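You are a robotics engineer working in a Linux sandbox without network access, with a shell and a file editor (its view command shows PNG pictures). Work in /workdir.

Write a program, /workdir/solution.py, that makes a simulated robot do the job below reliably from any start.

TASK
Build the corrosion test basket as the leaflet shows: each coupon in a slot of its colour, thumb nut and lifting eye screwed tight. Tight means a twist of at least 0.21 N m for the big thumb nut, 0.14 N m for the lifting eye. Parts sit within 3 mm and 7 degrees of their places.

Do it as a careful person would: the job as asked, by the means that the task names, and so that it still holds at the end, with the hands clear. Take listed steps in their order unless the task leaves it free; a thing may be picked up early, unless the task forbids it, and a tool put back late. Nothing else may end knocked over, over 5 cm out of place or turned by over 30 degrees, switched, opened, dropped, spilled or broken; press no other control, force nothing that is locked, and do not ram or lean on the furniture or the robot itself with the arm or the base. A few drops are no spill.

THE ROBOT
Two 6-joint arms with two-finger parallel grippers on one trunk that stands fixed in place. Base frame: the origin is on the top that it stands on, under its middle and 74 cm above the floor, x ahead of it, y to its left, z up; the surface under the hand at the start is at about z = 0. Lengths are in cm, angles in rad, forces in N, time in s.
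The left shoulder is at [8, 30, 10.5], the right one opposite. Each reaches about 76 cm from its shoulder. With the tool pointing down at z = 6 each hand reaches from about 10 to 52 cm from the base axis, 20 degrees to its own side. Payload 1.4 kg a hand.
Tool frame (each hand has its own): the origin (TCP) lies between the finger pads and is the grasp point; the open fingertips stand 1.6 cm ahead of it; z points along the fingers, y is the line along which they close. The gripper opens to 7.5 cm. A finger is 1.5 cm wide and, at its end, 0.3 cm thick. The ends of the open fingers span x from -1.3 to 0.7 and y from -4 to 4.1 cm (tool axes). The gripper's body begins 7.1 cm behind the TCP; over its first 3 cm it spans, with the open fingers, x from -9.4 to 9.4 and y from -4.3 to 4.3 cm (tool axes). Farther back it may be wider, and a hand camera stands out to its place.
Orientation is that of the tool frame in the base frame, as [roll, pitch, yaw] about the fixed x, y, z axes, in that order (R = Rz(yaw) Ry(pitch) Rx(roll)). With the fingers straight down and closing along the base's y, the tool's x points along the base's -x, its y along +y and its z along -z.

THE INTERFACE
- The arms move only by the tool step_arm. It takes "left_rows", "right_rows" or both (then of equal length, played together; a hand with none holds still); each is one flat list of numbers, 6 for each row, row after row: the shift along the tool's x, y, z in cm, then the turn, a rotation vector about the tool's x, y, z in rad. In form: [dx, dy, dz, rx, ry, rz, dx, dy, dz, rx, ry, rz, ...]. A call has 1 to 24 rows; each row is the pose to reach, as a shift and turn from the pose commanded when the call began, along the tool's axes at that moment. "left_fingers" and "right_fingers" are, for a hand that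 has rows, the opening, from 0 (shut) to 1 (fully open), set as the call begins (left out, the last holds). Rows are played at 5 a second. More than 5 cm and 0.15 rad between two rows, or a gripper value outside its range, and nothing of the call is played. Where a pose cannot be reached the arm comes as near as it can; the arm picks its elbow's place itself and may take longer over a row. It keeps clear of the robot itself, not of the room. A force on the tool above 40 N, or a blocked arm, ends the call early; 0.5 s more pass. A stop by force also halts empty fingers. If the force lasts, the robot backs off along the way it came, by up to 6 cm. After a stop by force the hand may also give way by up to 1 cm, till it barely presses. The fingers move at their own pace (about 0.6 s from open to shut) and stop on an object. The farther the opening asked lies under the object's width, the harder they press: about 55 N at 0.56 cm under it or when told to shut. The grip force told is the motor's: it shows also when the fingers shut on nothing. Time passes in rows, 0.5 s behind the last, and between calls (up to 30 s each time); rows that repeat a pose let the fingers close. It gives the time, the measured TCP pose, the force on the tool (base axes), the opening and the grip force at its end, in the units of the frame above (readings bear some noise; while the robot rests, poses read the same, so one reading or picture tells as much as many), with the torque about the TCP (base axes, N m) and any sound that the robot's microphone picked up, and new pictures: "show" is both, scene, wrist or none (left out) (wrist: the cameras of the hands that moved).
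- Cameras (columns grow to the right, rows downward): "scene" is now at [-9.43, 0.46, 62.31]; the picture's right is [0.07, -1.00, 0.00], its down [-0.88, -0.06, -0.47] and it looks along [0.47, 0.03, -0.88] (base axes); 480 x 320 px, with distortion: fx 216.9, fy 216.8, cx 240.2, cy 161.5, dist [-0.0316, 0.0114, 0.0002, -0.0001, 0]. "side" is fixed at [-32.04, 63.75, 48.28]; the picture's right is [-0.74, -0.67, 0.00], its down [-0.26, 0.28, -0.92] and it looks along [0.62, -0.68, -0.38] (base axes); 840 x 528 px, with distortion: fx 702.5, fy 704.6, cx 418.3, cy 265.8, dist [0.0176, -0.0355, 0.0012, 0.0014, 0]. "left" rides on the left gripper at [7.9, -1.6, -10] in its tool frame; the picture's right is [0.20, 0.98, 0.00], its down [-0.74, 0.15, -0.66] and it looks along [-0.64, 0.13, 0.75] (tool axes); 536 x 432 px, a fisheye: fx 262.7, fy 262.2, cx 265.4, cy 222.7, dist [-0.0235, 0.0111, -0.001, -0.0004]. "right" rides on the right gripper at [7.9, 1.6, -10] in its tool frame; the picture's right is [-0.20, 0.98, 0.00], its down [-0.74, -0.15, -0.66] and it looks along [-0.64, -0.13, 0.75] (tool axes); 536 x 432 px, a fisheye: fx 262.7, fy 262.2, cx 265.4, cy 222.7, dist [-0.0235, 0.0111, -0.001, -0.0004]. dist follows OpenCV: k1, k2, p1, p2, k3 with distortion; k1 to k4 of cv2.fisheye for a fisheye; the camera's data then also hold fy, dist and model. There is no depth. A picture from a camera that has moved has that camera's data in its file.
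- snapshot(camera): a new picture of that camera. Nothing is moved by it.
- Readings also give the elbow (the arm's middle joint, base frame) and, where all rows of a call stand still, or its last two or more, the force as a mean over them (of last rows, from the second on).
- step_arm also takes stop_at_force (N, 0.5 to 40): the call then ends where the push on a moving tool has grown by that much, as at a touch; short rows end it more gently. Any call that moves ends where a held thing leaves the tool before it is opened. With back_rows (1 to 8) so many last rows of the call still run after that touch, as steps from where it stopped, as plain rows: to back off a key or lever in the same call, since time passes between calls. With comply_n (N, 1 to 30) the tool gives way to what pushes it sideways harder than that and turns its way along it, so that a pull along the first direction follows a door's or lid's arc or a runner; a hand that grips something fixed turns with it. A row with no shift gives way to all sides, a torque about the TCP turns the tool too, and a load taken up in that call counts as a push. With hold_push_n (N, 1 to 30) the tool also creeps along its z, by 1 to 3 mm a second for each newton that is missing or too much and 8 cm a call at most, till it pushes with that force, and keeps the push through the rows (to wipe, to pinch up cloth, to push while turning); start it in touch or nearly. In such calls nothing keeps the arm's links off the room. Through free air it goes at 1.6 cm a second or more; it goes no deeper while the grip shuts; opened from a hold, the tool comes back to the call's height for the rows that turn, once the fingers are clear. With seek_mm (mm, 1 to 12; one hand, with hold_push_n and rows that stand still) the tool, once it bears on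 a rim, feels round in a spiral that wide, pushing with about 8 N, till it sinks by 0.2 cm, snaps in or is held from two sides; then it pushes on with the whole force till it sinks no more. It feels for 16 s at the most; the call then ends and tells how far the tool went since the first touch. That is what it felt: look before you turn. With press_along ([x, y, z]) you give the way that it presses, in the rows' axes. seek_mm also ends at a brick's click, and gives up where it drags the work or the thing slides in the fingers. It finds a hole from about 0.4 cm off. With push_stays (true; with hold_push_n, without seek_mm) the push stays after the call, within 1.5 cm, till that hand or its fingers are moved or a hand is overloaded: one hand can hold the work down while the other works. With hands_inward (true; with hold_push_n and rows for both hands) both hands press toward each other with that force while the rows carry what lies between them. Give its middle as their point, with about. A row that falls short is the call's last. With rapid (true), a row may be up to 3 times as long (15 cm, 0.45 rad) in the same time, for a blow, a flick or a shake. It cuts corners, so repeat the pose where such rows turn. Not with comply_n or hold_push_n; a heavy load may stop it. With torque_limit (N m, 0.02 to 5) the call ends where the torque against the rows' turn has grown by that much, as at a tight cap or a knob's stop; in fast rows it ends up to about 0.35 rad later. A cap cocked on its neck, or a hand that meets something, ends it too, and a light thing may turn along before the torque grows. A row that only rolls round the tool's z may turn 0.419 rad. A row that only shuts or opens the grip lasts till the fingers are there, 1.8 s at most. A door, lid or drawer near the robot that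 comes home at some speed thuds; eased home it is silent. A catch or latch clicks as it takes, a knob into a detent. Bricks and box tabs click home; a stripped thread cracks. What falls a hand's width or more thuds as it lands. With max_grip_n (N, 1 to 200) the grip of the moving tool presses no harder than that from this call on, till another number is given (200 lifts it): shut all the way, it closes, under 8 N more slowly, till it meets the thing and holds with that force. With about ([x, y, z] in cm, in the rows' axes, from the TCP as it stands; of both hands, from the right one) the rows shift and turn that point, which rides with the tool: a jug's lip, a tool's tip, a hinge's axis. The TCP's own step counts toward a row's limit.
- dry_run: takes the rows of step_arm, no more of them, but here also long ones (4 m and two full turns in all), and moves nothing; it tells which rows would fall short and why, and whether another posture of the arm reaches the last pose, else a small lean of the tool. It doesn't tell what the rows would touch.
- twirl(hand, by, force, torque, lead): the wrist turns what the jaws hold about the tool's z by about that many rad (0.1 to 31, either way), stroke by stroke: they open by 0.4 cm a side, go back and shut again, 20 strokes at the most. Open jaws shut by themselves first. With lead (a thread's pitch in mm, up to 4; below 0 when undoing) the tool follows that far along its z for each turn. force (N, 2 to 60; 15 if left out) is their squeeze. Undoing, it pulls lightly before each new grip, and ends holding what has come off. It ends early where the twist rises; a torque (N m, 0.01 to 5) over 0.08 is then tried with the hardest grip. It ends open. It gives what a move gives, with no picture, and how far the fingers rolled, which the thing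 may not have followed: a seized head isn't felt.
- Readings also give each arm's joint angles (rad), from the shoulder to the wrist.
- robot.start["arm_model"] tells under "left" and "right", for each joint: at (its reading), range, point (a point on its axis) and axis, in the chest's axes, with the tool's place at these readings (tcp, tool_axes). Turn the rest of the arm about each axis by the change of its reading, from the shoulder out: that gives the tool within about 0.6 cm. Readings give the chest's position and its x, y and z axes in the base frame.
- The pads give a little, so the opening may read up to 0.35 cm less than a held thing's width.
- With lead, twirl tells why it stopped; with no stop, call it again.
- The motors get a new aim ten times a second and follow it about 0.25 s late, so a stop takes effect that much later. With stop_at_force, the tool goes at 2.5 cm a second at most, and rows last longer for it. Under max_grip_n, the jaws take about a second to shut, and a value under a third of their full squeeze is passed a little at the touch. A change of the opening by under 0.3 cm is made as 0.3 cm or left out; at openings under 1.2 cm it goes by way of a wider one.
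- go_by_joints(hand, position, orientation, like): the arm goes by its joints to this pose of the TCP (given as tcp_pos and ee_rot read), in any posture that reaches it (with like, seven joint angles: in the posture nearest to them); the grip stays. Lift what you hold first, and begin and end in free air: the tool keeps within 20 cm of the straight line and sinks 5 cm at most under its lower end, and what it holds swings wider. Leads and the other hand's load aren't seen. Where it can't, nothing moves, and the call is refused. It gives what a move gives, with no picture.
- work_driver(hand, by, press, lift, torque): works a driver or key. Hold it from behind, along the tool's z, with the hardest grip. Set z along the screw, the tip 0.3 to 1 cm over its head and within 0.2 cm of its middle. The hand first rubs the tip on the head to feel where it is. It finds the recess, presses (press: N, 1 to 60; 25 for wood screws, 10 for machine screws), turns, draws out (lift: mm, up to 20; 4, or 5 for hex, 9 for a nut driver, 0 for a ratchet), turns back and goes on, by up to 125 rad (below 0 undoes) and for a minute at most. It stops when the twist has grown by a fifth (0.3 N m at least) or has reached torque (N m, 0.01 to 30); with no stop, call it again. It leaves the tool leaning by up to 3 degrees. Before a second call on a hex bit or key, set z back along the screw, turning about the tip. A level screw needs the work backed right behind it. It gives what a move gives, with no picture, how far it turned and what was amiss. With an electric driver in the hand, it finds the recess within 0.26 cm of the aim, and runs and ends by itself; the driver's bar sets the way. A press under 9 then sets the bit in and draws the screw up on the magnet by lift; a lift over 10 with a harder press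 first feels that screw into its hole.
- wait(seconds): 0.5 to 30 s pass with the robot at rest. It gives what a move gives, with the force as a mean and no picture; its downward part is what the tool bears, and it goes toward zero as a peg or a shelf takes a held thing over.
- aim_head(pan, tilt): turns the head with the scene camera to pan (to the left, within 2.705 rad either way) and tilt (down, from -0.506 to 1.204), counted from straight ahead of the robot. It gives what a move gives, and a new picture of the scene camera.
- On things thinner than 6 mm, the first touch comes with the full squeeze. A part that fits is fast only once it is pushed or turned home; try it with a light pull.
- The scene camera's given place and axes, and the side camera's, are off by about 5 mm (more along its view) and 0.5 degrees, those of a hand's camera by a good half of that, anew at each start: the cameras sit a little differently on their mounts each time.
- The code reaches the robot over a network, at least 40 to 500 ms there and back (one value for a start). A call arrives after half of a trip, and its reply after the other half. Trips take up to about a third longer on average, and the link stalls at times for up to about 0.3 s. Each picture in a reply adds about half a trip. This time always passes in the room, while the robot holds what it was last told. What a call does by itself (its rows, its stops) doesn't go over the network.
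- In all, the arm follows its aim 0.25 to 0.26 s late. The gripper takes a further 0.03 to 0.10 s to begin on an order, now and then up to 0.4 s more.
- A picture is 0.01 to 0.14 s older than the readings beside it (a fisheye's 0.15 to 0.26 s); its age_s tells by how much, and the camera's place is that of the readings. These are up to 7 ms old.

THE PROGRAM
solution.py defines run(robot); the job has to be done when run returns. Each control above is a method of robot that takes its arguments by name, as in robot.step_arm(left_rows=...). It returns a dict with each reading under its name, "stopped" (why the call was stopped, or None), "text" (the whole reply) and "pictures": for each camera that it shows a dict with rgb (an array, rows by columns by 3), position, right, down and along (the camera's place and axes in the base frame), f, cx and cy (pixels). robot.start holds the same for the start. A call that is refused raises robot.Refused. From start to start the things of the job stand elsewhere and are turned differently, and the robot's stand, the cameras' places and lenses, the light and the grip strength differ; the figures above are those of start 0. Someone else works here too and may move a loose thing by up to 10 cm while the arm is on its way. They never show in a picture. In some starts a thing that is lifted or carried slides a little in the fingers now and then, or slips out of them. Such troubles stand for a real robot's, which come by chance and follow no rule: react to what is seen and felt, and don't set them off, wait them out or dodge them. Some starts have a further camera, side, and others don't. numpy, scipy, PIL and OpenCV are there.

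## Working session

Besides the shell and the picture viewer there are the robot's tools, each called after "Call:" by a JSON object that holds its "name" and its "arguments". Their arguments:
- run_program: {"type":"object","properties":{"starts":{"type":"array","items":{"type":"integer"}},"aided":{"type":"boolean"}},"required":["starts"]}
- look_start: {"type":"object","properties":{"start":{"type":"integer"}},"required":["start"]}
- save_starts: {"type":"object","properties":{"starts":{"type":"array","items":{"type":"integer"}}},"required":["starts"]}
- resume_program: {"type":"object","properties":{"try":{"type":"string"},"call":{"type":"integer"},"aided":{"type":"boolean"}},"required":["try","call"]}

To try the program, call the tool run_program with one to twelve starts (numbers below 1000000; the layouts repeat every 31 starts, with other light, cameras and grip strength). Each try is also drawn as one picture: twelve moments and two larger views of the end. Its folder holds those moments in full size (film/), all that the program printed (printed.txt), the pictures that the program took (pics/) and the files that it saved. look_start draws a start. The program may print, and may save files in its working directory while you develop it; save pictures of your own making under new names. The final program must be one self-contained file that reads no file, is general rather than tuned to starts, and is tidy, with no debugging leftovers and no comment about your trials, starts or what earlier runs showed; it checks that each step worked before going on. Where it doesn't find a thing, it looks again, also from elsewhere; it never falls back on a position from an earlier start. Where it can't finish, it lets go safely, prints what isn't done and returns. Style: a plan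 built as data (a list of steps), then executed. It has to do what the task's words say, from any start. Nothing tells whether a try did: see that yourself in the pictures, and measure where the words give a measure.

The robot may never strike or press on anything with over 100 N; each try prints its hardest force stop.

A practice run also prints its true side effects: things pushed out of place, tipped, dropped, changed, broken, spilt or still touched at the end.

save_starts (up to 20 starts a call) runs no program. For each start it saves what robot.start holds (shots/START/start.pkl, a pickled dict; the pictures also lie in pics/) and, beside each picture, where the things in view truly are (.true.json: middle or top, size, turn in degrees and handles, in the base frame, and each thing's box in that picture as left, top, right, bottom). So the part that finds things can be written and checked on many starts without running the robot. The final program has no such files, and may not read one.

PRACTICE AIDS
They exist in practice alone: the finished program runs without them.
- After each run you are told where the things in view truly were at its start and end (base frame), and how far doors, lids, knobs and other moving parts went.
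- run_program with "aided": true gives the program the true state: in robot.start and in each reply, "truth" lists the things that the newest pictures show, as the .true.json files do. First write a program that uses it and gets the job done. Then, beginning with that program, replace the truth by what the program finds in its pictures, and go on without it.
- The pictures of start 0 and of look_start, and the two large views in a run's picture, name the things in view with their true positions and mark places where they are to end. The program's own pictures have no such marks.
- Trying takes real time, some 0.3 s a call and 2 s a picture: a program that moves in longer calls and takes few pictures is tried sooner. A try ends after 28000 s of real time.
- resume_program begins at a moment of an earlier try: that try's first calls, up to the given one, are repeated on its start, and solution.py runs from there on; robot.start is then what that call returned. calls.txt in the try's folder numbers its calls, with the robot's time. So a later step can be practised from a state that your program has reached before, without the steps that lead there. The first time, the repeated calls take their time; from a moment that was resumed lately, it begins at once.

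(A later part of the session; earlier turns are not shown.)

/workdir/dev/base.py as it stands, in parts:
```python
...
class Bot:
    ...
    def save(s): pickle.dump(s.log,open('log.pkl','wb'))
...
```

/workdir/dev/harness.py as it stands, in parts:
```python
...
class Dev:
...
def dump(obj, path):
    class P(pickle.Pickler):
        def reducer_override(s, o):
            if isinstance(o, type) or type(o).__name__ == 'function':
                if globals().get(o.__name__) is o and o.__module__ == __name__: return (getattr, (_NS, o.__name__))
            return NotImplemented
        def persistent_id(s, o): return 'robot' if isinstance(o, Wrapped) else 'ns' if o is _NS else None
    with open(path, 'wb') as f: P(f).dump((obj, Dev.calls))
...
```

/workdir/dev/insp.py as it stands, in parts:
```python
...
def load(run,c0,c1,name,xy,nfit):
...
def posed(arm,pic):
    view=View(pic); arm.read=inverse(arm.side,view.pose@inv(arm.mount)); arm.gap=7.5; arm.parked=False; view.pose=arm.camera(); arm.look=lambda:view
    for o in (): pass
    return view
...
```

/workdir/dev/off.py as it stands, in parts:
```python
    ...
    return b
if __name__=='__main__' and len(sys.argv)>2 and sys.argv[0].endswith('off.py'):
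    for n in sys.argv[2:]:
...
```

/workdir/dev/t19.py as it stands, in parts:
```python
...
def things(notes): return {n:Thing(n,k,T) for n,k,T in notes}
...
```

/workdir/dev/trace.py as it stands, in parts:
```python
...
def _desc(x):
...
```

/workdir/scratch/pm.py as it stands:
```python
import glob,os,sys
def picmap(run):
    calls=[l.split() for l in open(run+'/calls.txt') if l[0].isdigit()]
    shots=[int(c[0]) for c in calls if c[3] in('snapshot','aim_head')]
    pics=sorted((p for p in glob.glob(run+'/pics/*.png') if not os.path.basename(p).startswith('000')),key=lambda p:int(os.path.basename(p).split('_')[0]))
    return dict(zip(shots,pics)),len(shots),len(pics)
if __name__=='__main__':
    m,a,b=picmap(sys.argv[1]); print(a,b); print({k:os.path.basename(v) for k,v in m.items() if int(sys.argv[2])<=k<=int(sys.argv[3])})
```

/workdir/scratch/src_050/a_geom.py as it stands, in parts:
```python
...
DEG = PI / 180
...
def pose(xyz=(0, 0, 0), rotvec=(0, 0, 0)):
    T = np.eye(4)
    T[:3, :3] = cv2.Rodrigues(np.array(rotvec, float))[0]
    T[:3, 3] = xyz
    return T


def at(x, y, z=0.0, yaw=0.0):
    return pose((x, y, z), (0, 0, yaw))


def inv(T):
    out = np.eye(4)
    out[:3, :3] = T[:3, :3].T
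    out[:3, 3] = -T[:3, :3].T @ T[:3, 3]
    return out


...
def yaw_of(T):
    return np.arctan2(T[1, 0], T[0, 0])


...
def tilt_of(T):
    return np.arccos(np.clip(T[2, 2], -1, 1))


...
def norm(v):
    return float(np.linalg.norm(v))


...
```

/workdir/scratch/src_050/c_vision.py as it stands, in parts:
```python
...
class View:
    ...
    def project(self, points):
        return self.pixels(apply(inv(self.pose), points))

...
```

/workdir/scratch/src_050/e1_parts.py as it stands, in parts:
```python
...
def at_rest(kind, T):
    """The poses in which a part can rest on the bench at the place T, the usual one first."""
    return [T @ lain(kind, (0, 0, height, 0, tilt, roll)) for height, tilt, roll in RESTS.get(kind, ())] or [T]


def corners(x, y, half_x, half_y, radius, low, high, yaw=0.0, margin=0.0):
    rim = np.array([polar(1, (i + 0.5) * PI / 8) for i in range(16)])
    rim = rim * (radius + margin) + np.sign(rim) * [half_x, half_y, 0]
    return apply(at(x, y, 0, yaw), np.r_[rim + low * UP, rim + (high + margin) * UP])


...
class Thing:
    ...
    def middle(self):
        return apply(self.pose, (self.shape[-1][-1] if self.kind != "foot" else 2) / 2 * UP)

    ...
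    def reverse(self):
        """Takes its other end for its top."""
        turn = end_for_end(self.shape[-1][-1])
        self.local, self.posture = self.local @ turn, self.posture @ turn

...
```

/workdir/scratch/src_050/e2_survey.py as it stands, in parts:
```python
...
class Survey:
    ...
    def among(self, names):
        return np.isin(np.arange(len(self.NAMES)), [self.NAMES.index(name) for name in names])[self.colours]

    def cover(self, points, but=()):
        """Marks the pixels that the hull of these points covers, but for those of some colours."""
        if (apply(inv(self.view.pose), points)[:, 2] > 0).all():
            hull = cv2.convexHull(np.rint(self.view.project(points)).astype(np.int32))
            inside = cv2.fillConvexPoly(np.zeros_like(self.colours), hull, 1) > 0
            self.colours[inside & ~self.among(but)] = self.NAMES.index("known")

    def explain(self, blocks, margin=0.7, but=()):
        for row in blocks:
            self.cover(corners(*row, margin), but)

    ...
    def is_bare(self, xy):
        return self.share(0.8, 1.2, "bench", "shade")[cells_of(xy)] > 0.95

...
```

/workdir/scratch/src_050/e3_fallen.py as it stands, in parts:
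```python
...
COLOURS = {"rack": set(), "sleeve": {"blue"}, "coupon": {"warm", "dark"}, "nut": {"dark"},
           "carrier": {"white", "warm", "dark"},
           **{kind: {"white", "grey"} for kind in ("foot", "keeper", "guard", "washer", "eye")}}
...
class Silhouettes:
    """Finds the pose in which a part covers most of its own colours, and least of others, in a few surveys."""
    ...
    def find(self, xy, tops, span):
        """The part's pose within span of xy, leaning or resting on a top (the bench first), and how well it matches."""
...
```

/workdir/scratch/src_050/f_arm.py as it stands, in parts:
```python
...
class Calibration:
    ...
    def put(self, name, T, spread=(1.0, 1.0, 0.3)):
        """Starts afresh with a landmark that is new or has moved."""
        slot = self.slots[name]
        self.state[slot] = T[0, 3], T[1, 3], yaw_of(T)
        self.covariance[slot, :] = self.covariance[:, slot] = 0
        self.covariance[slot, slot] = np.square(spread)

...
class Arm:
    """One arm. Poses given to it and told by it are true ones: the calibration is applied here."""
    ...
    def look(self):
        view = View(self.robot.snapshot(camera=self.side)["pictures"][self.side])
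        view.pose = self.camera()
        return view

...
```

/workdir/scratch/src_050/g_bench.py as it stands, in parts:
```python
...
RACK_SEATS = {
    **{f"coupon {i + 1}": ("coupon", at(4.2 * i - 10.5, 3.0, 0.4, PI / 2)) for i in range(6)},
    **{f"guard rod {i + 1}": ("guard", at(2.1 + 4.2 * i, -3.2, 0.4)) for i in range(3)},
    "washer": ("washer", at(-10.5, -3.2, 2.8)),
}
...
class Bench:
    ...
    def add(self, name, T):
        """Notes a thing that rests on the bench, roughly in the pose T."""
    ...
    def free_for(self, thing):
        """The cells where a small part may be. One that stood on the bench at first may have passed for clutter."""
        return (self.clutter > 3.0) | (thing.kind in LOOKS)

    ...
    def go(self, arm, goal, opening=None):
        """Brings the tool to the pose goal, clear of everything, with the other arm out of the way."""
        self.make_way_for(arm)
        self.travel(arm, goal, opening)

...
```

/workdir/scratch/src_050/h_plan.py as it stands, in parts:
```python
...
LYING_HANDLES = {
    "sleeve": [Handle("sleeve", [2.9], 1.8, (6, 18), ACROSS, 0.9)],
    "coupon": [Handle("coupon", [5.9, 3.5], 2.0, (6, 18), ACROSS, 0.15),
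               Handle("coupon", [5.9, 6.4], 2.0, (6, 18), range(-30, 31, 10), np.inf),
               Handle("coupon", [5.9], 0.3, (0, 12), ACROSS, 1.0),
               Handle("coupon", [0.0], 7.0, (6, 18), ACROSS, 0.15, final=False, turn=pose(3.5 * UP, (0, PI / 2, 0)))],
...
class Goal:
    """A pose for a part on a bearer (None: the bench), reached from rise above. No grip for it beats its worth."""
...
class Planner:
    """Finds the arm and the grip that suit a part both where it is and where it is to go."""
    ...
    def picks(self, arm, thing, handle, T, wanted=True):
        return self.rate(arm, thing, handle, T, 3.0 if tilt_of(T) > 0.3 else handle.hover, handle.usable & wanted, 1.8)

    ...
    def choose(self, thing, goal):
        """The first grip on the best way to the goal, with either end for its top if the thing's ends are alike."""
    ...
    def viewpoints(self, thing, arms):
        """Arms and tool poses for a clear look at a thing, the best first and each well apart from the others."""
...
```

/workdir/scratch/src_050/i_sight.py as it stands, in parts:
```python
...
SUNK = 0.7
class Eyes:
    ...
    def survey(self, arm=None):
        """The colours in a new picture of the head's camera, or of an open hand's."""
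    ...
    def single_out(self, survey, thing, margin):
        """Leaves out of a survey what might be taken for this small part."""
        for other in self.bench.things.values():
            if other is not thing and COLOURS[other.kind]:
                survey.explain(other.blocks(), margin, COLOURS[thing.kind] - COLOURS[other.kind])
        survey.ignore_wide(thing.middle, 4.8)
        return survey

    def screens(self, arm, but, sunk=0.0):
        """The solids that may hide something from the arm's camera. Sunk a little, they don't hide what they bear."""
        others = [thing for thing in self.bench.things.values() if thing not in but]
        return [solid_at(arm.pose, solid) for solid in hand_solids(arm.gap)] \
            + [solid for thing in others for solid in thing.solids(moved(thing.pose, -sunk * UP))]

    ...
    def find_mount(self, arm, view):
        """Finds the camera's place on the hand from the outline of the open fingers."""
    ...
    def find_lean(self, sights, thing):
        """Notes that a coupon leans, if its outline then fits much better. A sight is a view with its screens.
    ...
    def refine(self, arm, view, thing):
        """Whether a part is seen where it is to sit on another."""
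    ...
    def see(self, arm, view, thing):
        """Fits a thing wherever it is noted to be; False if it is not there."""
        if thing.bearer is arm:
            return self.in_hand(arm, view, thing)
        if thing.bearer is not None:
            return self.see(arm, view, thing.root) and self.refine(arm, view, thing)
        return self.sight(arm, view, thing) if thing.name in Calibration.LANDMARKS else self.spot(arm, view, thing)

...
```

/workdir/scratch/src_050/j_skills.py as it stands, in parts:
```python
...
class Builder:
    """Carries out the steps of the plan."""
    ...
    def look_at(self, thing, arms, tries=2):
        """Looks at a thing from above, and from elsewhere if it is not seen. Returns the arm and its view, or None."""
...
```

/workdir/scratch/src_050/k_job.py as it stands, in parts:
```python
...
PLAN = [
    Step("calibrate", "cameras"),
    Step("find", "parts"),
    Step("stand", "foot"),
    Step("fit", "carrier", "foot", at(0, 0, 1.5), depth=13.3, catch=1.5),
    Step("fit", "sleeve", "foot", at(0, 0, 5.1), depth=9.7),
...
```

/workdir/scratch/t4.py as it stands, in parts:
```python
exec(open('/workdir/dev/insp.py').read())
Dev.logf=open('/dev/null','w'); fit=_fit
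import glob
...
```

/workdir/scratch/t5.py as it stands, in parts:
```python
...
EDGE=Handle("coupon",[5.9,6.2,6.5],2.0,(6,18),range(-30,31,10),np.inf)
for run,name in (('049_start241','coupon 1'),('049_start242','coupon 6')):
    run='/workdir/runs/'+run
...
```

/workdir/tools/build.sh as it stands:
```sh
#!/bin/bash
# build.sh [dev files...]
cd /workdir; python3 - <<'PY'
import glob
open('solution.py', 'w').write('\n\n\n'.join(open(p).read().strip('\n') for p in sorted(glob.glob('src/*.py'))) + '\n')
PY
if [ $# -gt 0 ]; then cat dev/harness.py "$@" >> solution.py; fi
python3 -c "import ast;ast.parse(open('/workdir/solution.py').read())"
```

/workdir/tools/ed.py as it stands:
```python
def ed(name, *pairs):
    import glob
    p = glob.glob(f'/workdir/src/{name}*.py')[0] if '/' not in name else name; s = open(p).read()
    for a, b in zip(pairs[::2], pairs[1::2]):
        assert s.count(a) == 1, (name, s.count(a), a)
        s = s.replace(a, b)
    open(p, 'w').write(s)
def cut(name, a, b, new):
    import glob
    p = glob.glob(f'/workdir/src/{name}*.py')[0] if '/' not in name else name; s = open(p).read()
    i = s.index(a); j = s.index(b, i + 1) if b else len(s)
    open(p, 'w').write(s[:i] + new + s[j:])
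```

```bash
cd /workdir && sed -n '1,/^class Survey/p' src/e2_survey.py; sed -n '/^RESTS\|^REVERSIBLE/,$p' src/e1_parts.py; sed -n '/^def disc_edges\|^def foot_edges/,/^def keeper_edges/p' src/e1_parts.py; cat dev/insp.py; grep -n "^SLOT_RADIUS\|^HOLE_\|^PIN" src/*.py
```

```text
# ---------------------------------------------------------------- finding things by their colours
# A colour is told by its brightness, redness and greenness, as logarithms and relative to the bench top.

PALETTE = {"bench": (0, 0, 0), "shade": (-0.4, 0, 0), "white": (0.55, 0.42, 0.22), "grey": (0.15, 0.31, 0.13),
           "dark": (-0.6, 0.33, 0.15), "blue": (-0.42, -0.5, -0.29), "purple": (-0.32, 0.35, -0.21),
           "warm": (0.1, 0.9, 0.45)}
TONE_WEIGHTS = (0.55, 1, 1.3)
# The height at which a thing shows its colours, its radius there, and the least share of each group of colours.
LOOKS = {
    "rack": (1.8, 5.4, [(0.6, "purple")]),
    "carrier": (1.8, 5.4, [(0.5, "white"), (0.08, "warm"), (0.9, "white", "warm", "grey", "dark")]),
    "foot": (1.5, 5.7, [(0.92, "white")]),
    "keeper": (0.8, 5.4, [(0.9, "grey")]),
    "sleeve": (2.0, 1.0, [(0.8, "blue")]),
    "nut": (0.8, 1.5, [(0.9, "dark")]),
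    "eye": (1.0, 1.9, [(0.55, "white", "grey")]),
}
BACKGROUND = ("bench", "shade", "purple")
BUILT_ON = [(0.95, "white", "grey", "warm", "dark", "blue")]
CELL, MAP_CORNER = 0.4, np.array([-10.0, -60.0])
MAP = np.stack(np.meshgrid(*[MAP_CORNER[i] + CELL * np.arange(n) for i, n in enumerate((200, 320))], indexing="ij"), -1)
IN_REACH = (np.abs(MAP - [28, 0]) < [34, 50]).all(2) & (np.abs(MAP[..., 1]) < 30 + MAP[..., 0])


def disc(radius):
    reach = np.arange(-int(radius / CELL), int(radius / CELL) + 1) * CELL
    return (np.hypot(*np.meshgrid(reach, reach)) <= radius).astype(np.uint8)


def cells_of(points):
    index = np.rint((np.asarray(points)[..., :2] - MAP_CORNER) / CELL).astype(int)
    return tuple(np.clip(index[..., i], 0, MAP.shape[i] - 1) for i in range(2))


class Survey:
RESTS = {
    "sleeve": [(2.0, 0, 0), (0.9, PI / 2, 0)],
    "coupon": [(0.15, PI / 2, 0), (1.0, PI / 2, PI / 2)],
    "guard": [(0.5, PI / 2, 0), (4.05, 0, 0)],
    "washer": [(0.25, 0, 0)],
    "nut": [(0.65, 0, 0)],
    "eye": [(0.89, 103 * DEG, 0)],
}
REVERSIBLE = ("sleeve", "coupon")


def lain(kind, places):
    """The pose of a part whose middle, yaw, tilt and roll are given, or a stack of such poses."""
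    places = np.asarray(places, float)
    T = np.zeros(places.shape[:-1] + (4, 4))
    T[..., :3, :3], T[..., 3, 3] = Rotation.from_euler("ZXZ", places[..., 3:]).as_matrix(), 1
    T[..., :3, 3] = places[..., :3] - KINDS[kind][1][-1][-1] / 2 * T[..., :3, 2]
    return T


def at_rest(kind, T):
    """The poses in which a part can rest on the bench at the place T, the usual one first."""
    return [T @ lain(kind, (0, 0, height, 0, tilt, roll)) for height, tilt, roll in RESTS.get(kind, ())] or [T]


def corners(x, y, half_x, half_y, radius, low, high, yaw=0.0, margin=0.0):
    rim = np.array([polar(1, (i + 0.5) * PI / 8) for i in range(16)])
    rim = rim * (radius + margin) + np.sign(rim) * [half_x, half_y, 0]
    return apply(at(x, y, 0, yaw), np.r_[rim + low * UP, rim + (high + margin) * UP])


def distances(points, blocks):
    """Distance from each point to each block; a block's row is followed by its yaw."""
    x, y, half_x, half_y, radius, low, high, yaw = blocks.T
    dx, dy, z = points[..., 0, None] - x, points[..., 1, None] - y, points[..., 2, None]
    u, v = np.abs(dx * np.cos(yaw) + dy * np.sin(yaw)) - half_x, np.abs(dy * np.cos(yaw) - dx * np.sin(yaw)) - half_y
    level = np.hypot(np.maximum(u, 0), np.maximum(v, 0)) + np.minimum(np.maximum(u, v), 0) - radius
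    upright = np.maximum(low - z, z - high)
    return np.hypot(np.maximum(level, 0), np.maximum(upright, 0)) + np.minimum(np.maximum(level, upright), 0)


class Thing:
    """A part or the rack. Its pose is kept relative to what bears it: another thing, a hand, or the bench (None).

    posture is the way it rests on the bench: its pose relative to the place under its middle.
    origin and target, each a relative pose and a bearer, tell where a hand took it and is to put it."""

    def __init__(self, name, kind, local, bearer=None):
        self.name, self.kind, self.local, self.bearer = name, kind, local, bearer
        self.edges, self.shape = KINDS[kind]
        self.sighted, self.posture, self.mishaps = False, np.eye(4), 0
        self.origin = self.target = None

    @property
    def held(self):
        return self.bearer is not None and not isinstance(self.bearer, Thing)

    @property
    def pose(self):
        return self.local if self.bearer is None else self.bearer.pose @ self.local

    @property
    def grounded(self):
        """Its pose without the error in the height at which it was seen on the bench."""
        return self.pose if self.bearer else moved(self.pose, -(self.pose @ inv(self.posture))[2, 3] * UP)

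    @property
    def middle(self):
        return apply(self.pose, (self.shape[-1][-1] if self.kind != "foot" else 2) / 2 * UP)

    @property
    def lying(self):
        return tilt_of(self.pose) > 0.3

    @property
    def root(self):
        return self.bearer.root if isinstance(self.bearer, Thing) else self

    @property
    def slotted(self):
        """Whether it is a slender part that stands among others in the rack or the carrier."""
        return self.kind in ("coupon", "guard") and isinstance(self.bearer, Thing)

    def deceives(self, eye):
        """Whether it is slotted, and seen from so high or so low that its empty seat might look the same."""
        x, y, z = eye - self.middle
        return self.slotted and not 0.3 < np.arctan2(np.hypot(x, y), z) < 0.98

    def height_over(self, seat):
        return apply(inv(seat), self.pose[:3, 3])[2]

    def reverse(self):
        """Takes its other end for its top."""
        turn = end_for_end(self.shape[-1][-1])
        self.local, self.posture = self.local @ turn, self.posture @ turn

    def reseat(self):
        """Notes it in the seat from which it was taken, if it stands there again."""
        local, bearer = self.origin or (None, None)
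        if bearer and abs(self.pose[2, 2]) > 0.95:
            if norm(self.middle - apply(bearer.pose @ local, self.shape[-1][-1] / 2 * UP)) < 1.0:
                self.local, self.bearer = self.origin

    def solids(self, T):
        return [solid_at(T, prism(r, low, high, x, y) if r else block((-hx, -hy, low), (hx, hy, high)))
                for x, y, hx, hy, r, low, high in self.shape]

    def blocks(self):
        T = self.pose
        if self.lying:
            balls = self.balls()
            return [(*cylinder(r, z - r, z + r, x, y), 0)
                    for (x, y, z), r in zip(apply(T, balls[:, :3]), 1.2 * balls[:, 3])]
        return [(*apply(T, (x, y, 0))[:2], hx, hy, r, low + T[2, 3], high + T[2, 3], yaw_of(T))
                for x, y, hx, hy, r, low, high in self.shape]

    def balls(self):
        """Balls along the rims of its blocks, in its own axes."""
        balls = []
        for x, y, hx, hy, r, low, high in self.shape:
            size = min(max(hy, r), (high - low) / 2, 0.9)
            count = 1 if r <= size else int(4 * r) + 2
            ends = [(hx - size, 0, 0), (size - hx, 0, 0)]
            plan = [polar(r - size, 2 * PI * i / count) for i in range(count)] if r else ends
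            for z in np.linspace(low + size, high - size, int((high - low - 2 * size) / 1.2 + 1.8)):
                balls += [(x + px, y + py, z, size) for px, py, _ in plan]
        return np.array(balls)


def foot_edges(eye):
    pin = [flanks(eye, PIN, 0.28, 1.5, 3.0, REDDER, 4), near_arc(eye, PIN + 1.5 * UP, 0.28, REDDER, 3, 0.6),
           near_arc(eye, PIN + 3.0 * UP, 0.26, REDDER, 4, 0.6, far=True)]
    plate = unhidden(eye, [ring((0, 0, 1.5), 5.985, RED, 60)] + pin, prism(0.55, 1.6, ROD_TOP))
    return np.r_[plate, rod_edges(eye)]


def carrier_marks():
    z, inner, outer, half = 1.82, 2.446, 4.76, 0.73
    mark = np.concatenate(
        [line((inner, -half, z), (outer, -half, z), dark(BLUE)), line((outer, half, z), (inner, half, z), dark(BLUE))]
        + [line((x, a, z), (x, b, z), dark(BLUE), 1) for x, a, b in
           ((outer, -half, -0.3), (outer, 0.3, half), (inner, half, 0.3), (inner, -0.3, -half))])
    return np.concatenate([placed(at(0, 0, 0, i * PI / 3), mark) for i in range(6)]
                          + [ring(polar(HOLE_RADIUS, a, z), 0.894, dark(GREY), 16) for a in HOLE_ANGLES]
                          + [ring(PIN + z * UP, 0.755, REDDER, 20), ring((0, 0, 1.8), 5.6, RED, 48)])


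CARRIER_MARKS = carrier_marks()


def carrier_edges(eye):
    return np.r_[unhidden(eye, [CARRIER_MARKS], prism(1.3, 1.8, 3.65)), ring((0, 0, 3.6), 0.45, dark(GREY), 12)]


def keeper_edges(eye):
exec(open('/workdir/dev/off.py').read().split("if __name__")[0])
import re, json
sys.path.insert(0,'/workdir/scratch')
from pm import picmap
def cases(pattern):
    for run in sorted(glob.glob('/workdir/runs/'+pattern)):
        if not os.path.exists(run+'/log.txt'): continue
        L=open(run+'/log.txt').read().split('\n'); nfit=0; cur=None; seen=set()
        for l in L:
            m=re.match(r'\[\s*(\d+)\s+\S+\]\s+(.*)',l)
            if not m: continue
            c,t=int(m[1]),m[2].lstrip('.')
            if t.startswith('fit') and t[3].isdigit(): nfit=int(re.match(r'fit(\d+)',t)[1])
            m=re.match(r'inspect (.*?) \[\s*(\S+)\s+(\S+?)\s*\]',t)
            if m: cur=(c,m[1],np.array([float(m[2]),float(m[3])]))
            if t.startswith('=find'): yield run,cur[0],c,cur[1],cur[2],nfit,t
_maps={}
def load(run,c0,c1,name,xy,nfit):
    if run not in _maps: _maps[run]=picmap(run)[0]
    ns=sorted(int(os.path.basename(p)[:-4]) for p in glob.glob(run+'/sees/*.pkl'))
    after=[n for n in ns if n>nfit]
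    n=after[0] if after else ns[-1]
    eyes,_,_,_,truth=load_state(f'{run}/sees/{n}.pkl',None)
    bench=eyes.bench
    for t in bench.things.values(): t.edges,t.shape=KINDS[t.kind]
    st=max(int(os.path.basename(p)[:-4]) for p in glob.glob(run+'/states/*.pkl') if int(os.path.basename(p)[:-4])<=c0)
    bench.clutter=load_state(f'{run}/states/{st}.pkl',None).bench.clutter
    thing=bench.things[name]; shots=[]
    for k,p in _maps[run].items():
        if c0<k<=c1 and 'scene' not in p:
            side=p.split('_')[-1][:-4]; pic=json.load(open(p[:-4]+'.json')); pic['rgb']=np.array(Image.open(p).convert('RGB')); shots.append((bench.arms[side],pic))
    Dev.truth=truth
    return eyes,thing,shots,truth
def posed(arm,pic):
    view=View(pic); arm.read=inverse(arm.side,view.pose@inv(arm.mount)); arm.gap=7.5; arm.parked=False; view.pose=arm.camera(); arm.look=lambda:view
    for o in (): pass
    return view
def loose(truth,kind):
    names=[TRUE_NAMES[kind]] if kind in TRUE_NAMES else ['guard rod'] if kind=='guard' else [c+' coupon' for c in('copper','brass','steel')]
    l=[t for n in names for t in truth.get(n,[])]
    if kind in('guard','coupon'): l=[t for t in l if t['tilt']>9 or min(abs(t['foot_top_z'][0]-z) for z in(.4,2.0,1.93))>.09]
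    return l
src/e1_parts.py:7:SLOT_RADIUS, HOLE_RADIUS, PIN = 3.6, 4.6, polar(4.2, -PI / 2)
src/e1_parts.py:8:HOLE_ANGLES = (90 * DEG, 210 * DEG, 330 * DEG)
```

```bash
cd /workdir && sed -n 1,14p dev/off.py; cat > scratch/s254.py <<'EOF'
exec(open('/workdir/dev/insp.py').read())
Dev.logf=open('/dev/null','w'); fit=_fit
class R:
    start=pickle.load(open('/workdir/shots/254/start.pkl','rb')); Refused=RuntimeError
def pic(n):
    p=f'/workdir/runs/050_start254/pics/{n}'; d=json.load(open(p+'.json')); d['rgb']=np.array(Image.open(p+'.png').convert('RGB')); return d
def setup():
    b=Builder(R,PLAN); bench,eyes=b.bench,b.eyes
    for side,n in (('left','001_left'),('right','005_right')):
        arm=bench.arms[side]; print('mount',eyes.find_mount(arm,posed(arm,pic(n))))
    foot=bench.add('foot',at(21.6,9.1,0,52*DEG)); foot.sighted=True
    w=at(24.0,-12.5,0,-3*DEG)@at(10.5,3.2); bench.add('rack',w).sighted=True
    for n,T in (('carrier',at(0,0)),('sleeve',at(0,0)),('keeper',at(39.5,24,0,73*DEG)),('nut',at(44.6,12)),('eye',at_rest('eye',at(44.7,-24.2))[0])): bench.add(n,T)
    for s in PLAN[3:11]:
        t=bench.things[s.part]; t.local,t.bearer=s.seat,bench.things[s.on]
    bench.calibration.put('foot',foot.pose,(.05,.05,.01))
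    return b
NAMES='303_right 306_right 319_right 322_right 324_right 343_right 366_right 368_right 380_right 383_right 331_left 333_left 336_left 338_left 349_left 351_left 353_left 355_left 357_left 374_left 389_left 392_left 395_left 708_left'.split()
if __name__=='__main__':
    b=setup(); bench,eyes=b.bench,b.eyes; good=[]
    for rnd in range(2):
      for n in NAMES:
        arm=bench.arms[n.split('_')[1]]; v=posed(arm,pic(n)); ok=eyes.see(arm,v,bench.things['foot'])
        if rnd: print(n,ok,bench.things['foot'].pose[:3,3],[eyes.refine(arm,v,bench.things[f'coupon {i}']) for i in range(1,7)] if ok else '')
    for a in bench.arms.values(): a.__dict__.pop('look',None)
    pickle.dump((bench.calibration.state,bench.calibration.covariance),open('/workdir/scratch/cal254.pkl','wb'))
EOF
tools/build.sh; OFFLINE=1 python scratch/s254.py
```

```text
# offline replay of saved sightings: exec this, then see_case(run, n)
import sys,glob,os
os.environ['OFFLINE']='1'
exec(''.join(open(f).read() for f in sorted(glob.glob('/workdir/src/*.py'))+['/workdir/dev/harness.py','/workdir/dev/trace.py']))
os.makedirs('/workdir/runs/000_off',exist_ok=True); os.chdir('/workdir/runs/000_off'); Dev.logf=sys.stdout
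def rundir(r): return sorted(glob.glob(f'/workdir/runs/*{r}'))[-1]
def case(r,n):
    eyes,arm,view,thing,Dev.truth=load_state(f'{rundir(r)}/sees/{n}.pkl',None)
    for t in eyes.bench.things.values(): t.edges,t.shape=KINDS[t.kind]
    for a in eyes.bench.arms.values(): a.__dict__.setdefault('shunned',[])
    return eyes,arm,view,thing
def state(r,n):
    b=load_state(f'{rundir(r)}/states/{n}.pkl',None)
    for t in b.things.values(): t.edges,t.shape=KINDS[t.kind]
mount True
mount True
303_right True [21.62  9.06 -0.02] [False, False, False, True, True, False]
306_right False [21.62  9.06 -0.02] 
319_right False [21.62  9.06 -0.02] 
322_right False [21.62  9.06 -0.02] 
324_right False [21.62  9.06 -0.02] 
343_right False [21.62  9.06 -0.02] 
366_right True [21.55  9.03  0.07] [False, True, True, True, True, False]
368_right True [21.56  9.07 -0.04] [False, False, False, True, True, False]
380_right False [21.56  9.07 -0.04] 
383_right True [21.53  9.04 -0.02] [False, True, True, True, True, False]
331_left False [21.53  9.04 -0.02] 
333_left False [21.53  9.04 -0.02] 
336_left False [21.53  9.04 -0.02] 
338_left True [21.49  9.11 -0.03] [True, False, False, False, False, False]
349_left False [21.49  9.11 -0.03] 
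351_left True [21.59  9.04 -0.04] [True, True, True, True, False, False]
353_left False [21.59  9.04 -0.04] 
355_left False [21.59  9.04 -0.04] 
357_left False [21.59  9.04 -0.04] 
374_left True [21.55  9.    0.01] [True, True, True, False, True, False]
389_left True [21.55  9.02  0.03] [True, True, True, True, True, False]
392_left True [21.6   9.12 -0.04] [True, True, False, False, False, False]
395_left True [21.56  9.04  0.05] [True, True, True, True, True, False]
708_left True [21.51  9.02 -0.01] [True, True, True, True, True, True]
```

```bash
cd /workdir && cat > scratch/s254b.py <<'EOF'
exec(open('/workdir/scratch/s254.py').read().split("if __name__")[0])
b=setup(); bench,eyes=b.bench,b.eyes
bench.calibration.state,bench.calibration.covariance=pickle.load(open('/workdir/scratch/cal254.pkl','rb'))
def fit(view,model,guess,*a,**k):
    f=_fit(view,model,guess,*a,**k); print('   ',f'{f.share:.2f}',f.count,tw(inv(guess)@f.pose)); return f
C=np.array([(80,120,170),(40,60,100),(255,255,255),(160,160,160),(20,20,20),(0,0,255),(200,0,200),(255,140,0),(0,120,0)],np.uint8)
ims=[]
for n in '303_right 306_right 319_right 324_right 331_left 374_left 351_left 383_right'.split():
    arm=bench.arms[n.split('_')[1]]; v=posed(arm,pic(n)); print(n,eyes.see(arm,v,bench.things['foot']))
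    s=eyes.survey(arm); u,w=v.project(np.array([[21.6,9.1,4]]))[0].astype(int); w=max(w,80)
    ims.append(np.r_[v.rgb[w-80:w+80,u-90:u+90].astype(np.uint8),C[s.colours][w-80:w+80,u-90:u+90]])
W=np.r_[np.concatenate(ims[:4],1),np.concatenate(ims[4:],1)]
Image.fromarray(cv2.resize(W,None,fx=2,fy=2,interpolation=cv2.INTER_NEAREST)).save('/workdir/scratch/m1.png')
EOF
python scratch/s254b.py
```

```text
mount True
mount True
    0.61 112 [-0.06 -0.11  0.19 -0.19 -0.02  0.13]
303_right True
    0.60 93 [ 0.3   0.11 -0.41 -0.14  0.06  0.09]
306_right False
    0.57 86 [ 0.12  0.07 -0.09 -0.02 -0.2   0.04]
319_right False
    0.59 110 [-0.04  0.01  0.   -0.02  0.48  0.16]
324_right False
    0.88 23 [ 0.04  0.03  0.1   0.    0.01 -0.42]
331_left False
    0.85 142 [-0.06 -0.02  0.01 -0.09  0.24 -0.21]
374_left True
    0.74 122 [ 0.05  0.13  0.16  0.11 -0.2   0.24]
351_left True
    0.64 105 [-0.04  0.01 -0.02  0.1   0.2  -0.17]
383_right TrueTraceback (most recent call last):
  File "/workdir/scratch/s254b.py", line 12, in <module>
    W=np.r_[np.concatenate(ims[:4],1),np.concatenate(ims[4:],1)]
      ~~~~~^^^^^^^^^^^^^^^^^^^^^^^^^^^^^^^^^^^^^^^^^^^^^^^^^^^^^
    res = self.concatenate(tuple(objs), axis=axis)
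ValueError: all the input array dimensions except for the concatenation axis must match exactly, but along dimension 1, the array at index 0 has size 720 and the array at index 1 has size 540
```

View /workdir/scratch/m1.png

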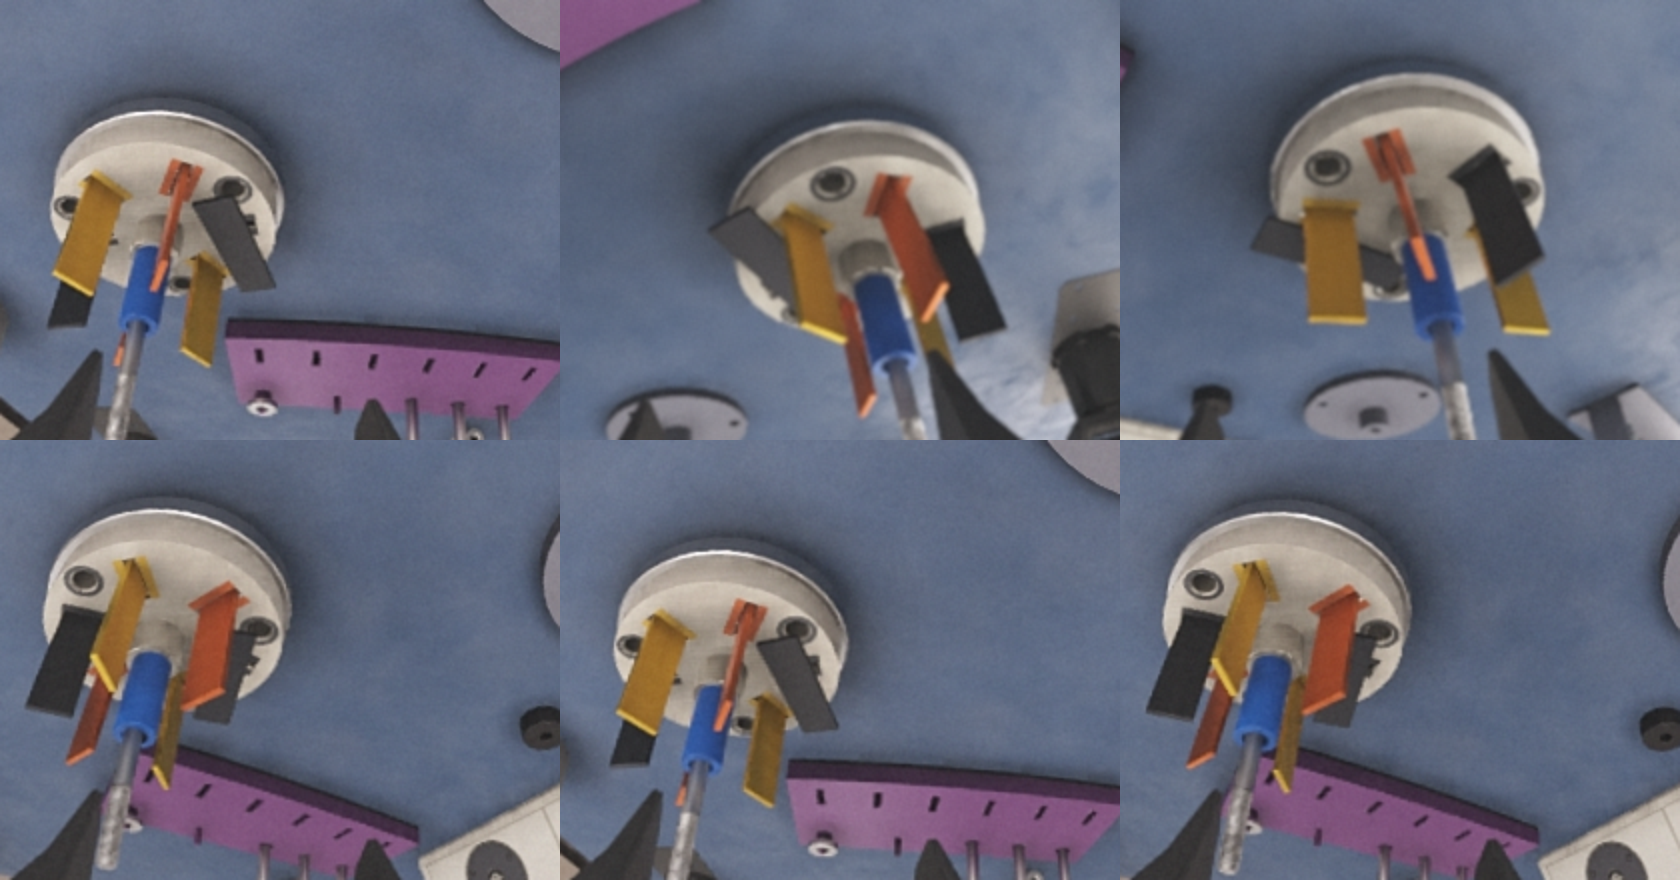

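```bash
cd /workdir && sed -i 's/w=max(w,80)/w=int(np.clip(w,80,350)); u=int(np.clip(u,90,445))/; s/331_left 374/389_left 374/' scratch/s254b.py && python scratch/s254b.py | tail -1
```

```text
383_right True
```

View /workdir/scratch/m1.png

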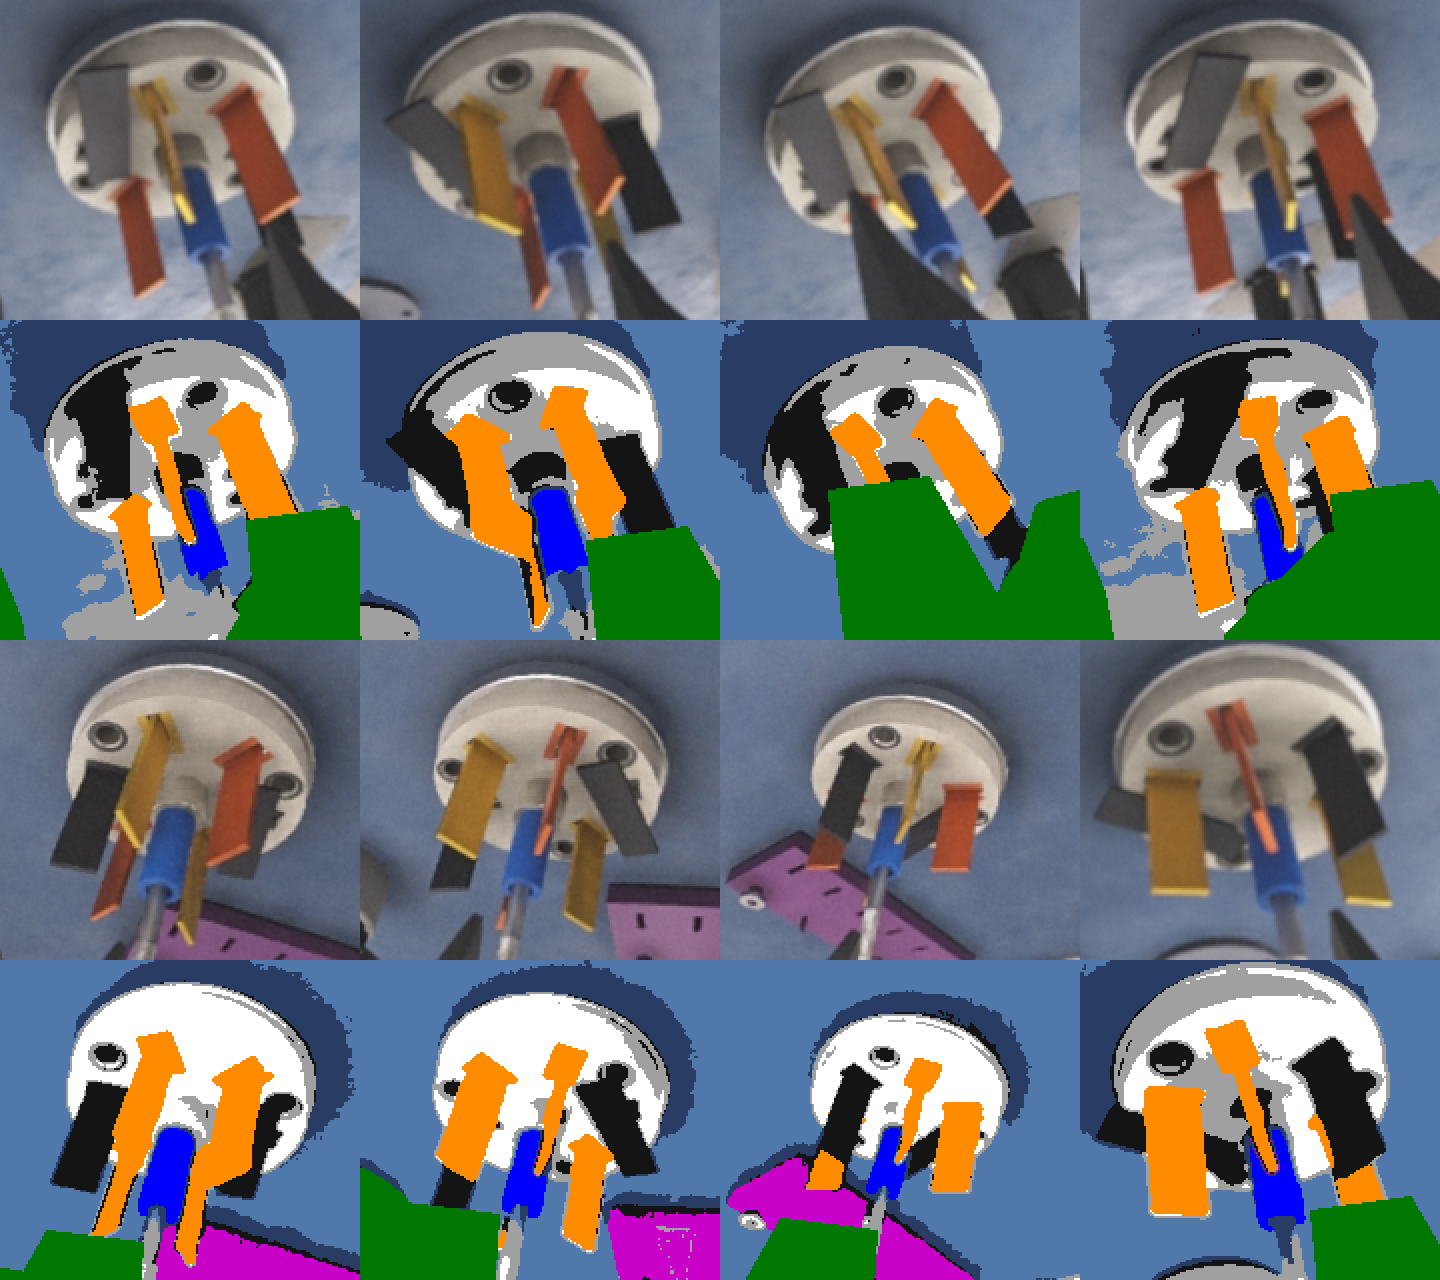

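```bash
cd /workdir && cat > scratch/p51.py <<'EOF'
from ed import ed
ed('e2', '''    def cover(self, points, but=()):
        """Marks the pixels that the hull of these points covers, but for those of some colours."""''',
'''    def cover(self, points, but=(), mark="known"):
        """Marks the pixels that the hull of these points covers, but for those of some colours."""''',
'''            self.colours[inside & ~self.among(but)] = self.NAMES.index("known")
''','''            self.colours[inside & ~self.among(but)] = self.NAMES.index(mark)
''')
ed('i_', '''    def single_out(self, survey, thing, margin):
        """Leaves out of a survey what might be taken for this small part."""
        for other in self.bench.things.values():
            if other is not thing and COLOURS[other.kind]:
                survey.explain(other.blocks(), margin, COLOURS[thing.kind] - COLOURS[other.kind])
''','''    def single_out(self, survey, thing, margin, grounds=()):
        """Leaves out of a survey what might be taken for this small part. The discs of the grounds count as bench."""
        for other in self.bench.things.values():
            blocks = other.blocks()
            if other.kind in grounds:
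                survey.cover(corners(*blocks.pop(0)), {*COLOURS[thing.kind], "known"}, "bench")
            if other is not thing and COLOURS[other.kind]:
                survey.explain(blocks, margin, COLOURS[thing.kind] - COLOURS[other.kind])
''')
ed('j_', '''        for arm, T in self.planner.viewpoints(thing, self.arms)[:2]:
            self.bench.go(arm, T, Arm.OPEN)
            surveys.append(self.eyes.single_out(self.eyes.survey(arm), thing, 0.25))
''','''        grounds = ("foot", "carrier") if thing.kind == "coupon" else ()
        for arm, T in self.planner.viewpoints(thing, self.arms)[:2]:
            self.bench.go(arm, T, Arm.OPEN)
            surveys.append(self.eyes.single_out(self.eyes.survey(arm), thing, 0.25, grounds))
''',
'''    def look_at(self, thing, arms, tries=2):
        """Looks at a thing from above, and from elsewhere if it is not seen. Returns the arm and its view, or None."""
''','''    def look_at(self, thing, arms, tries=2, sightings=1):
        """Looks at a thing from one place after another until it is seen often enough.

        Returns the last arm and its view, or None."""
''',
'''            if self.eyes.see(arm, view, thing):
                return arm, view
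            if self.eyes.survey().is_bare(thing.middle):
                break
''','''            if self.eyes.see(arm, view, thing):
                sightings -= 1
                if not sightings:
                    return arm, view
            elif self.eyes.survey().is_bare(thing.middle):
                break
''',
'''        """Makes sure that the thing is in its place. If it is not seen there, looks for the foot, then for it."""
        if not (self.eyes.see(arm, arm.look(), thing) or self.look_at(thing, self.arms, 3 + 3 * thing.mishaps)):
''','''        """Makes sure that the thing is in its place. If it is not seen there, looks for the foot, then for it.

        After a mishap a slender part has to be seen twice, for one that lies may look upright from one side."""
        wary = thing.slotted and thing.mishaps > 0
        at_a_glance = not wary and self.eyes.see(arm, arm.look(), thing)
        if not (at_a_glance or self.look_at(thing, self.arms, 3 + 3 * min(thing.mishaps, 2), 2 if wary else 1)):
''')
EOF
PYTHONPATH=tools python scratch/p51.py && cat > scratch/s254c.py <<'EOF'
exec(open('/workdir/scratch/s254.py').read().split("if __name__")[0])
b=setup(); bench,eyes=b.bench,b.eyes
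bench.calibration.state,bench.calibration.covariance=pickle.load(open('/workdir/scratch/cal254.pkl','rb'))
thing=bench.things['coupon 6']; xy=thing.middle[:2]; step=PLAN[10]; base=bench.things['carrier']
for pair in [('303_right','306_right'),('319_right','324_right'),('343_right','374_left'),('380_right','383_right'),('374_left','389_left'),('351_left','366_right'),('368_right','322_right')]:
    tops=bench.tops(thing,xy); free=bench.free_for(thing)
    bench.add(thing.name,at_rest(thing.kind,at(*xy,tops[:,6].max()))[0]); S=[]; sights=[]
    for n in pair:
        arm=bench.arms[n.split('_')[1]]; v=posed(arm,pic(n)); S.append(eyes.single_out(eyes.survey(arm),thing,.25,('foot','carrier'))); sights.append((v,eyes.screens(arm,[thing],SUNK)))
    T,m=Silhouettes(thing.kind,S,free).find(xy,tops,4.0)
    d=lambda:f'{thing.middle} t{tilt_of(thing.pose)/DEG:.0f} r{np.arcsin(abs(thing.pose[2,0]))/DEG:.0f} yaw {yaw_of(thing.pose)/DEG:.0f}'
    bench.add(thing.name,T); out=f'{pair} sil {m:.2f} {d()}'
    eyes.find_lean(sights,thing)
    if norm(thing.pose-T)>1e-6: out+=' LEAN '+d()
    ok=eyes.see(arm,v,thing); out+=f' see {ok} {d()}'
    for a in bench.arms.values(): a.__dict__.pop('look',None)
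    g=Planner(bench).choose(thing,Goal(base.pose@step.seat,base,step.depth+.8)); out+=' '+_desc(g)
    print(out,flush=True)
EOF
python scratch/s254c.py
```

```text
mount True
mount True
('303_right', '306_right') sil 0.68 [25.06  7.35  3.45] t90 r0 yaw 3 see True [25.    7.4   3.38] t90 r0 yaw 6 grip(0.7 left w7.0 lean 0/90 to None)
('319_right', '324_right') sil 0.81 [25.2   7.12  3.45] t90 r0 yaw 7 see True [24.99  7.4   3.31] t90 r0 yaw 6 grip(0.7 left w7.0 lean 0/90 to None)
('343_right', '374_left') sil 0.68 [24.97  7.32  3.45] t90 r0 yaw -176 see True [25.06  7.29  3.52] t90 r0 yaw -174 grip(0.7 left w7.0 lean -0/90 to None)
('380_right', '383_right') sil 0.48 [25.01  7.34  3.45] t90 r0 yaw 2 see True [25.04  7.32  3.39] t90 r0 yaw 5 grip(0.7 left w7.0 lean 0/90 to None)
('374_left', '389_left') sil 0.47 [24.96  7.32  3.45] t90 r0 yaw -175 see False [24.96  7.32  3.45] t90 r0 yaw -175 grip(0.7 left w7.0 lean -0/90 to None)
('351_left', '366_right') sil 0.32 [24.95  7.39  3.45] t90 r0 yaw 4 see False [24.95  7.39  3.45] t90 r0 yaw 4 grip(0.7 left w7.0 lean 0/90 to None)
('368_right', '322_right') sil 0.72 [25.03  6.78  3.45] t90 r0 yaw 5 see True [24.95  7.27  3.43] t90 r0 yaw 6 grip(0.7 left w7.0 lean 0/90 to None)
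```

```bash
cd /workdir && cat > scratch/s254d.py <<'EOF'
exec(open('/workdir/scratch/s254.py').read().split("if __name__")[0])
b=setup(); bench,eyes=b.bench,b.eyes
bench.calibration.state,bench.calibration.covariance=pickle.load(open('/workdir/scratch/cal254.pkl','rb'))
for a in bench.arms.values(): a.__dict__.pop('look',None)
P=Planner(bench); base=bench.things['carrier']
for k in (6,5,4,3,2,1):
  thing=bench.things[f'coupon {k}']; step=PLAN[4+k]
  for way in (1,-1):
   for off,dy in ((1.2,15),(3.0,0)):
    S=base.pose@step.seat@at(0,way*off,0,dy*DEG*way)
    bench.add(thing.name,at_rest('coupon',at(*S[:2,3],3.3,yaw_of(S)))[0]); thing.sighted=True
    m=[]
    for rev in range(2):
        m.append([[round(P.picks(a,thing,h,thing.grounded).max(),1) for h in LYING_HANDLES['coupon']] for a in bench.arms.values()]); thing.reverse()
    t=time.time(); g=P.choose(thing,Goal(base.pose@step.seat,base,step.depth+.8))
    print(k,way,off,np.max(m,0).tolist(),_desc(g),f'{time.time()-t:.0f}s',flush=True)
  thing.local,thing.bearer=RACK_SEATS[thing.name][1],bench.things['rack']; thing.posture=np.eye(4)
EOF
python scratch/s254d.py
```

```text
mount True
mount True
6 1 1.2 [[0.0, 0.0, 0.0, 0.7], [0.0, 0.0, 0.0, 0.2]] grip(0.7 left w7.0 lean 0/90 to None) 4s
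6 1 3.0 [[2.4, 0.0, 0.0, 0.8], [0.0, 0.0, 0.0, 0.0]] grip(2.1 left w2.0 lean 57/57 to rack) 2s
6 -1 1.2 [[0.0, 0.0, 0.0, 0.7], [0.0, 0.0, 0.0, 0.7]] grip(0.7 right w7.0 lean 0/90 to None) 4s
6 -1 3.0 [[2.3, 0.0, 0.0, 0.9], [0.3, 0.0, 0.0, 0.8]] grip(1.6 left w2.0 lean 90/90 to None) 2s
5 1 1.2 [[2.2, 0.0, 0.0, 0.8], [0.7, 0.0, 0.0, 0.8]] grip(2.1 left w2.0 lean 57/57 to rack) 2s
5 1 3.0 [[2.6, 0.0, 0.0, 0.8], [2.4, 0.0, 0.0, 0.4]] grip(2.0 left w2.0 lean 57/57 to rack) 0s
5 -1 1.2 [[2.5, 0.0, 0.0, 0.7], [2.2, 0.0, 0.0, 0.4]] grip(1.8 left w2.0 lean 65/65 to rack) 2s
5 -1 3.0 [[2.3, 0.0, 0.0, 0.9], [0.0, 0.0, 0.0, 0.0]] grip(1.6 left w2.0 lean 90/90 to None) 2s
4 1 1.2 [[2.5, 0.0, 0.0, 0.8], [2.5, 0.0, 0.0, 0.8]] grip(2.0 right w2.0 lean 57/57 to carrier) 2s
4 1 3.0 [[2.6, 0.0, 0.0, 0.8], [2.6, 0.0, 0.0, 0.0]] grip(2.0 right w2.0 lean 57/57 to carrier) 0s
4 -1 1.2 [[2.2, 0.0, 0.0, 0.7], [2.5, 0.0, 0.0, 0.0]] grip(2.0 right w2.0 lean 57/57 to carrier) 2s
4 -1 3.0 [[0.2, 0.0, 0.0, 0.9], [2.3, 0.0, 0.0, 0.0]] grip(1.6 right w2.0 lean 90/90 to None) 2s
3 1 1.2 [[2.5, 0.0, 0.0, 0.8], [0.0, 0.0, 0.0, 0.7]] grip(1.8 left w2.0 lean 90/90 to None) 2s
3 1 3.0 [[2.6, 0.0, 0.0, 0.8], [1.9, 0.0, 0.0, 0.9]] grip(1.7 right w2.0 lean -50/50 to rack) 0s
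3 -1 1.2 [[2.5, 0.0, 0.0, 0.4], [0.0, 0.0, 0.0, 0.7]] grip(1.8 left w2.0 lean 65/65 to rack) 2s
3 -1 3.0 [[2.4, 0.0, 0.0, 0.6], [0.0, 0.0, 0.0, 0.8]] grip(2.0 left w2.0 lean 57/57 to rack) 2s
2 1 1.2 [[2.5, 0.0, 0.0, 0.3], [0.0, 0.0, 0.0, 0.2]] grip(1.6 left w2.0 lean 90/90 to None) 2s
2 1 3.0 [[2.6, 0.0, 0.0, 0.0], [0.0, 0.0, 0.0, 0.4]] grip(1.6 left w2.0 lean -90/90 to None) 0s
2 -1 1.2 [[2.5, 0.0, 0.0, 0.4], [2.4, 0.0, 0.0, 0.0]] grip(2.0 left w2.0 lean 57/57 to rack) 2s
2 -1 3.0 [[2.4, 0.0, 0.0, 0.0], [0.0, 0.0, 0.0, 0.0]] grip(2.0 left w2.0 lean 57/57 to rack) 2s
1 1 1.2 [[2.4, 0.0, 0.0, 0.8], [1.4, 0.0, 0.0, 0.0]] grip(1.9 left w2.0 lean 90/90 to None) 2s
1 1 3.0 [[0.0, 0.0, 0.0, 0.8], [2.1, 0.0, 0.0, 0.0]] grip(1.6 right w2.0 lean 75/105 to None) 2s
1 -1 1.2 [[2.5, 0.0, 0.0, 0.8], [2.5, 0.0, 0.0, 0.0]] grip(1.8 right w2.0 lean 57/57 to carrier) 2s
1 -1 3.0 [[2.6, 0.0, 0.0, 0.9], [2.5, 0.0, 0.0, 0.0]] grip(1.8 left w2.0 lean -90/90 to None) 0s
```

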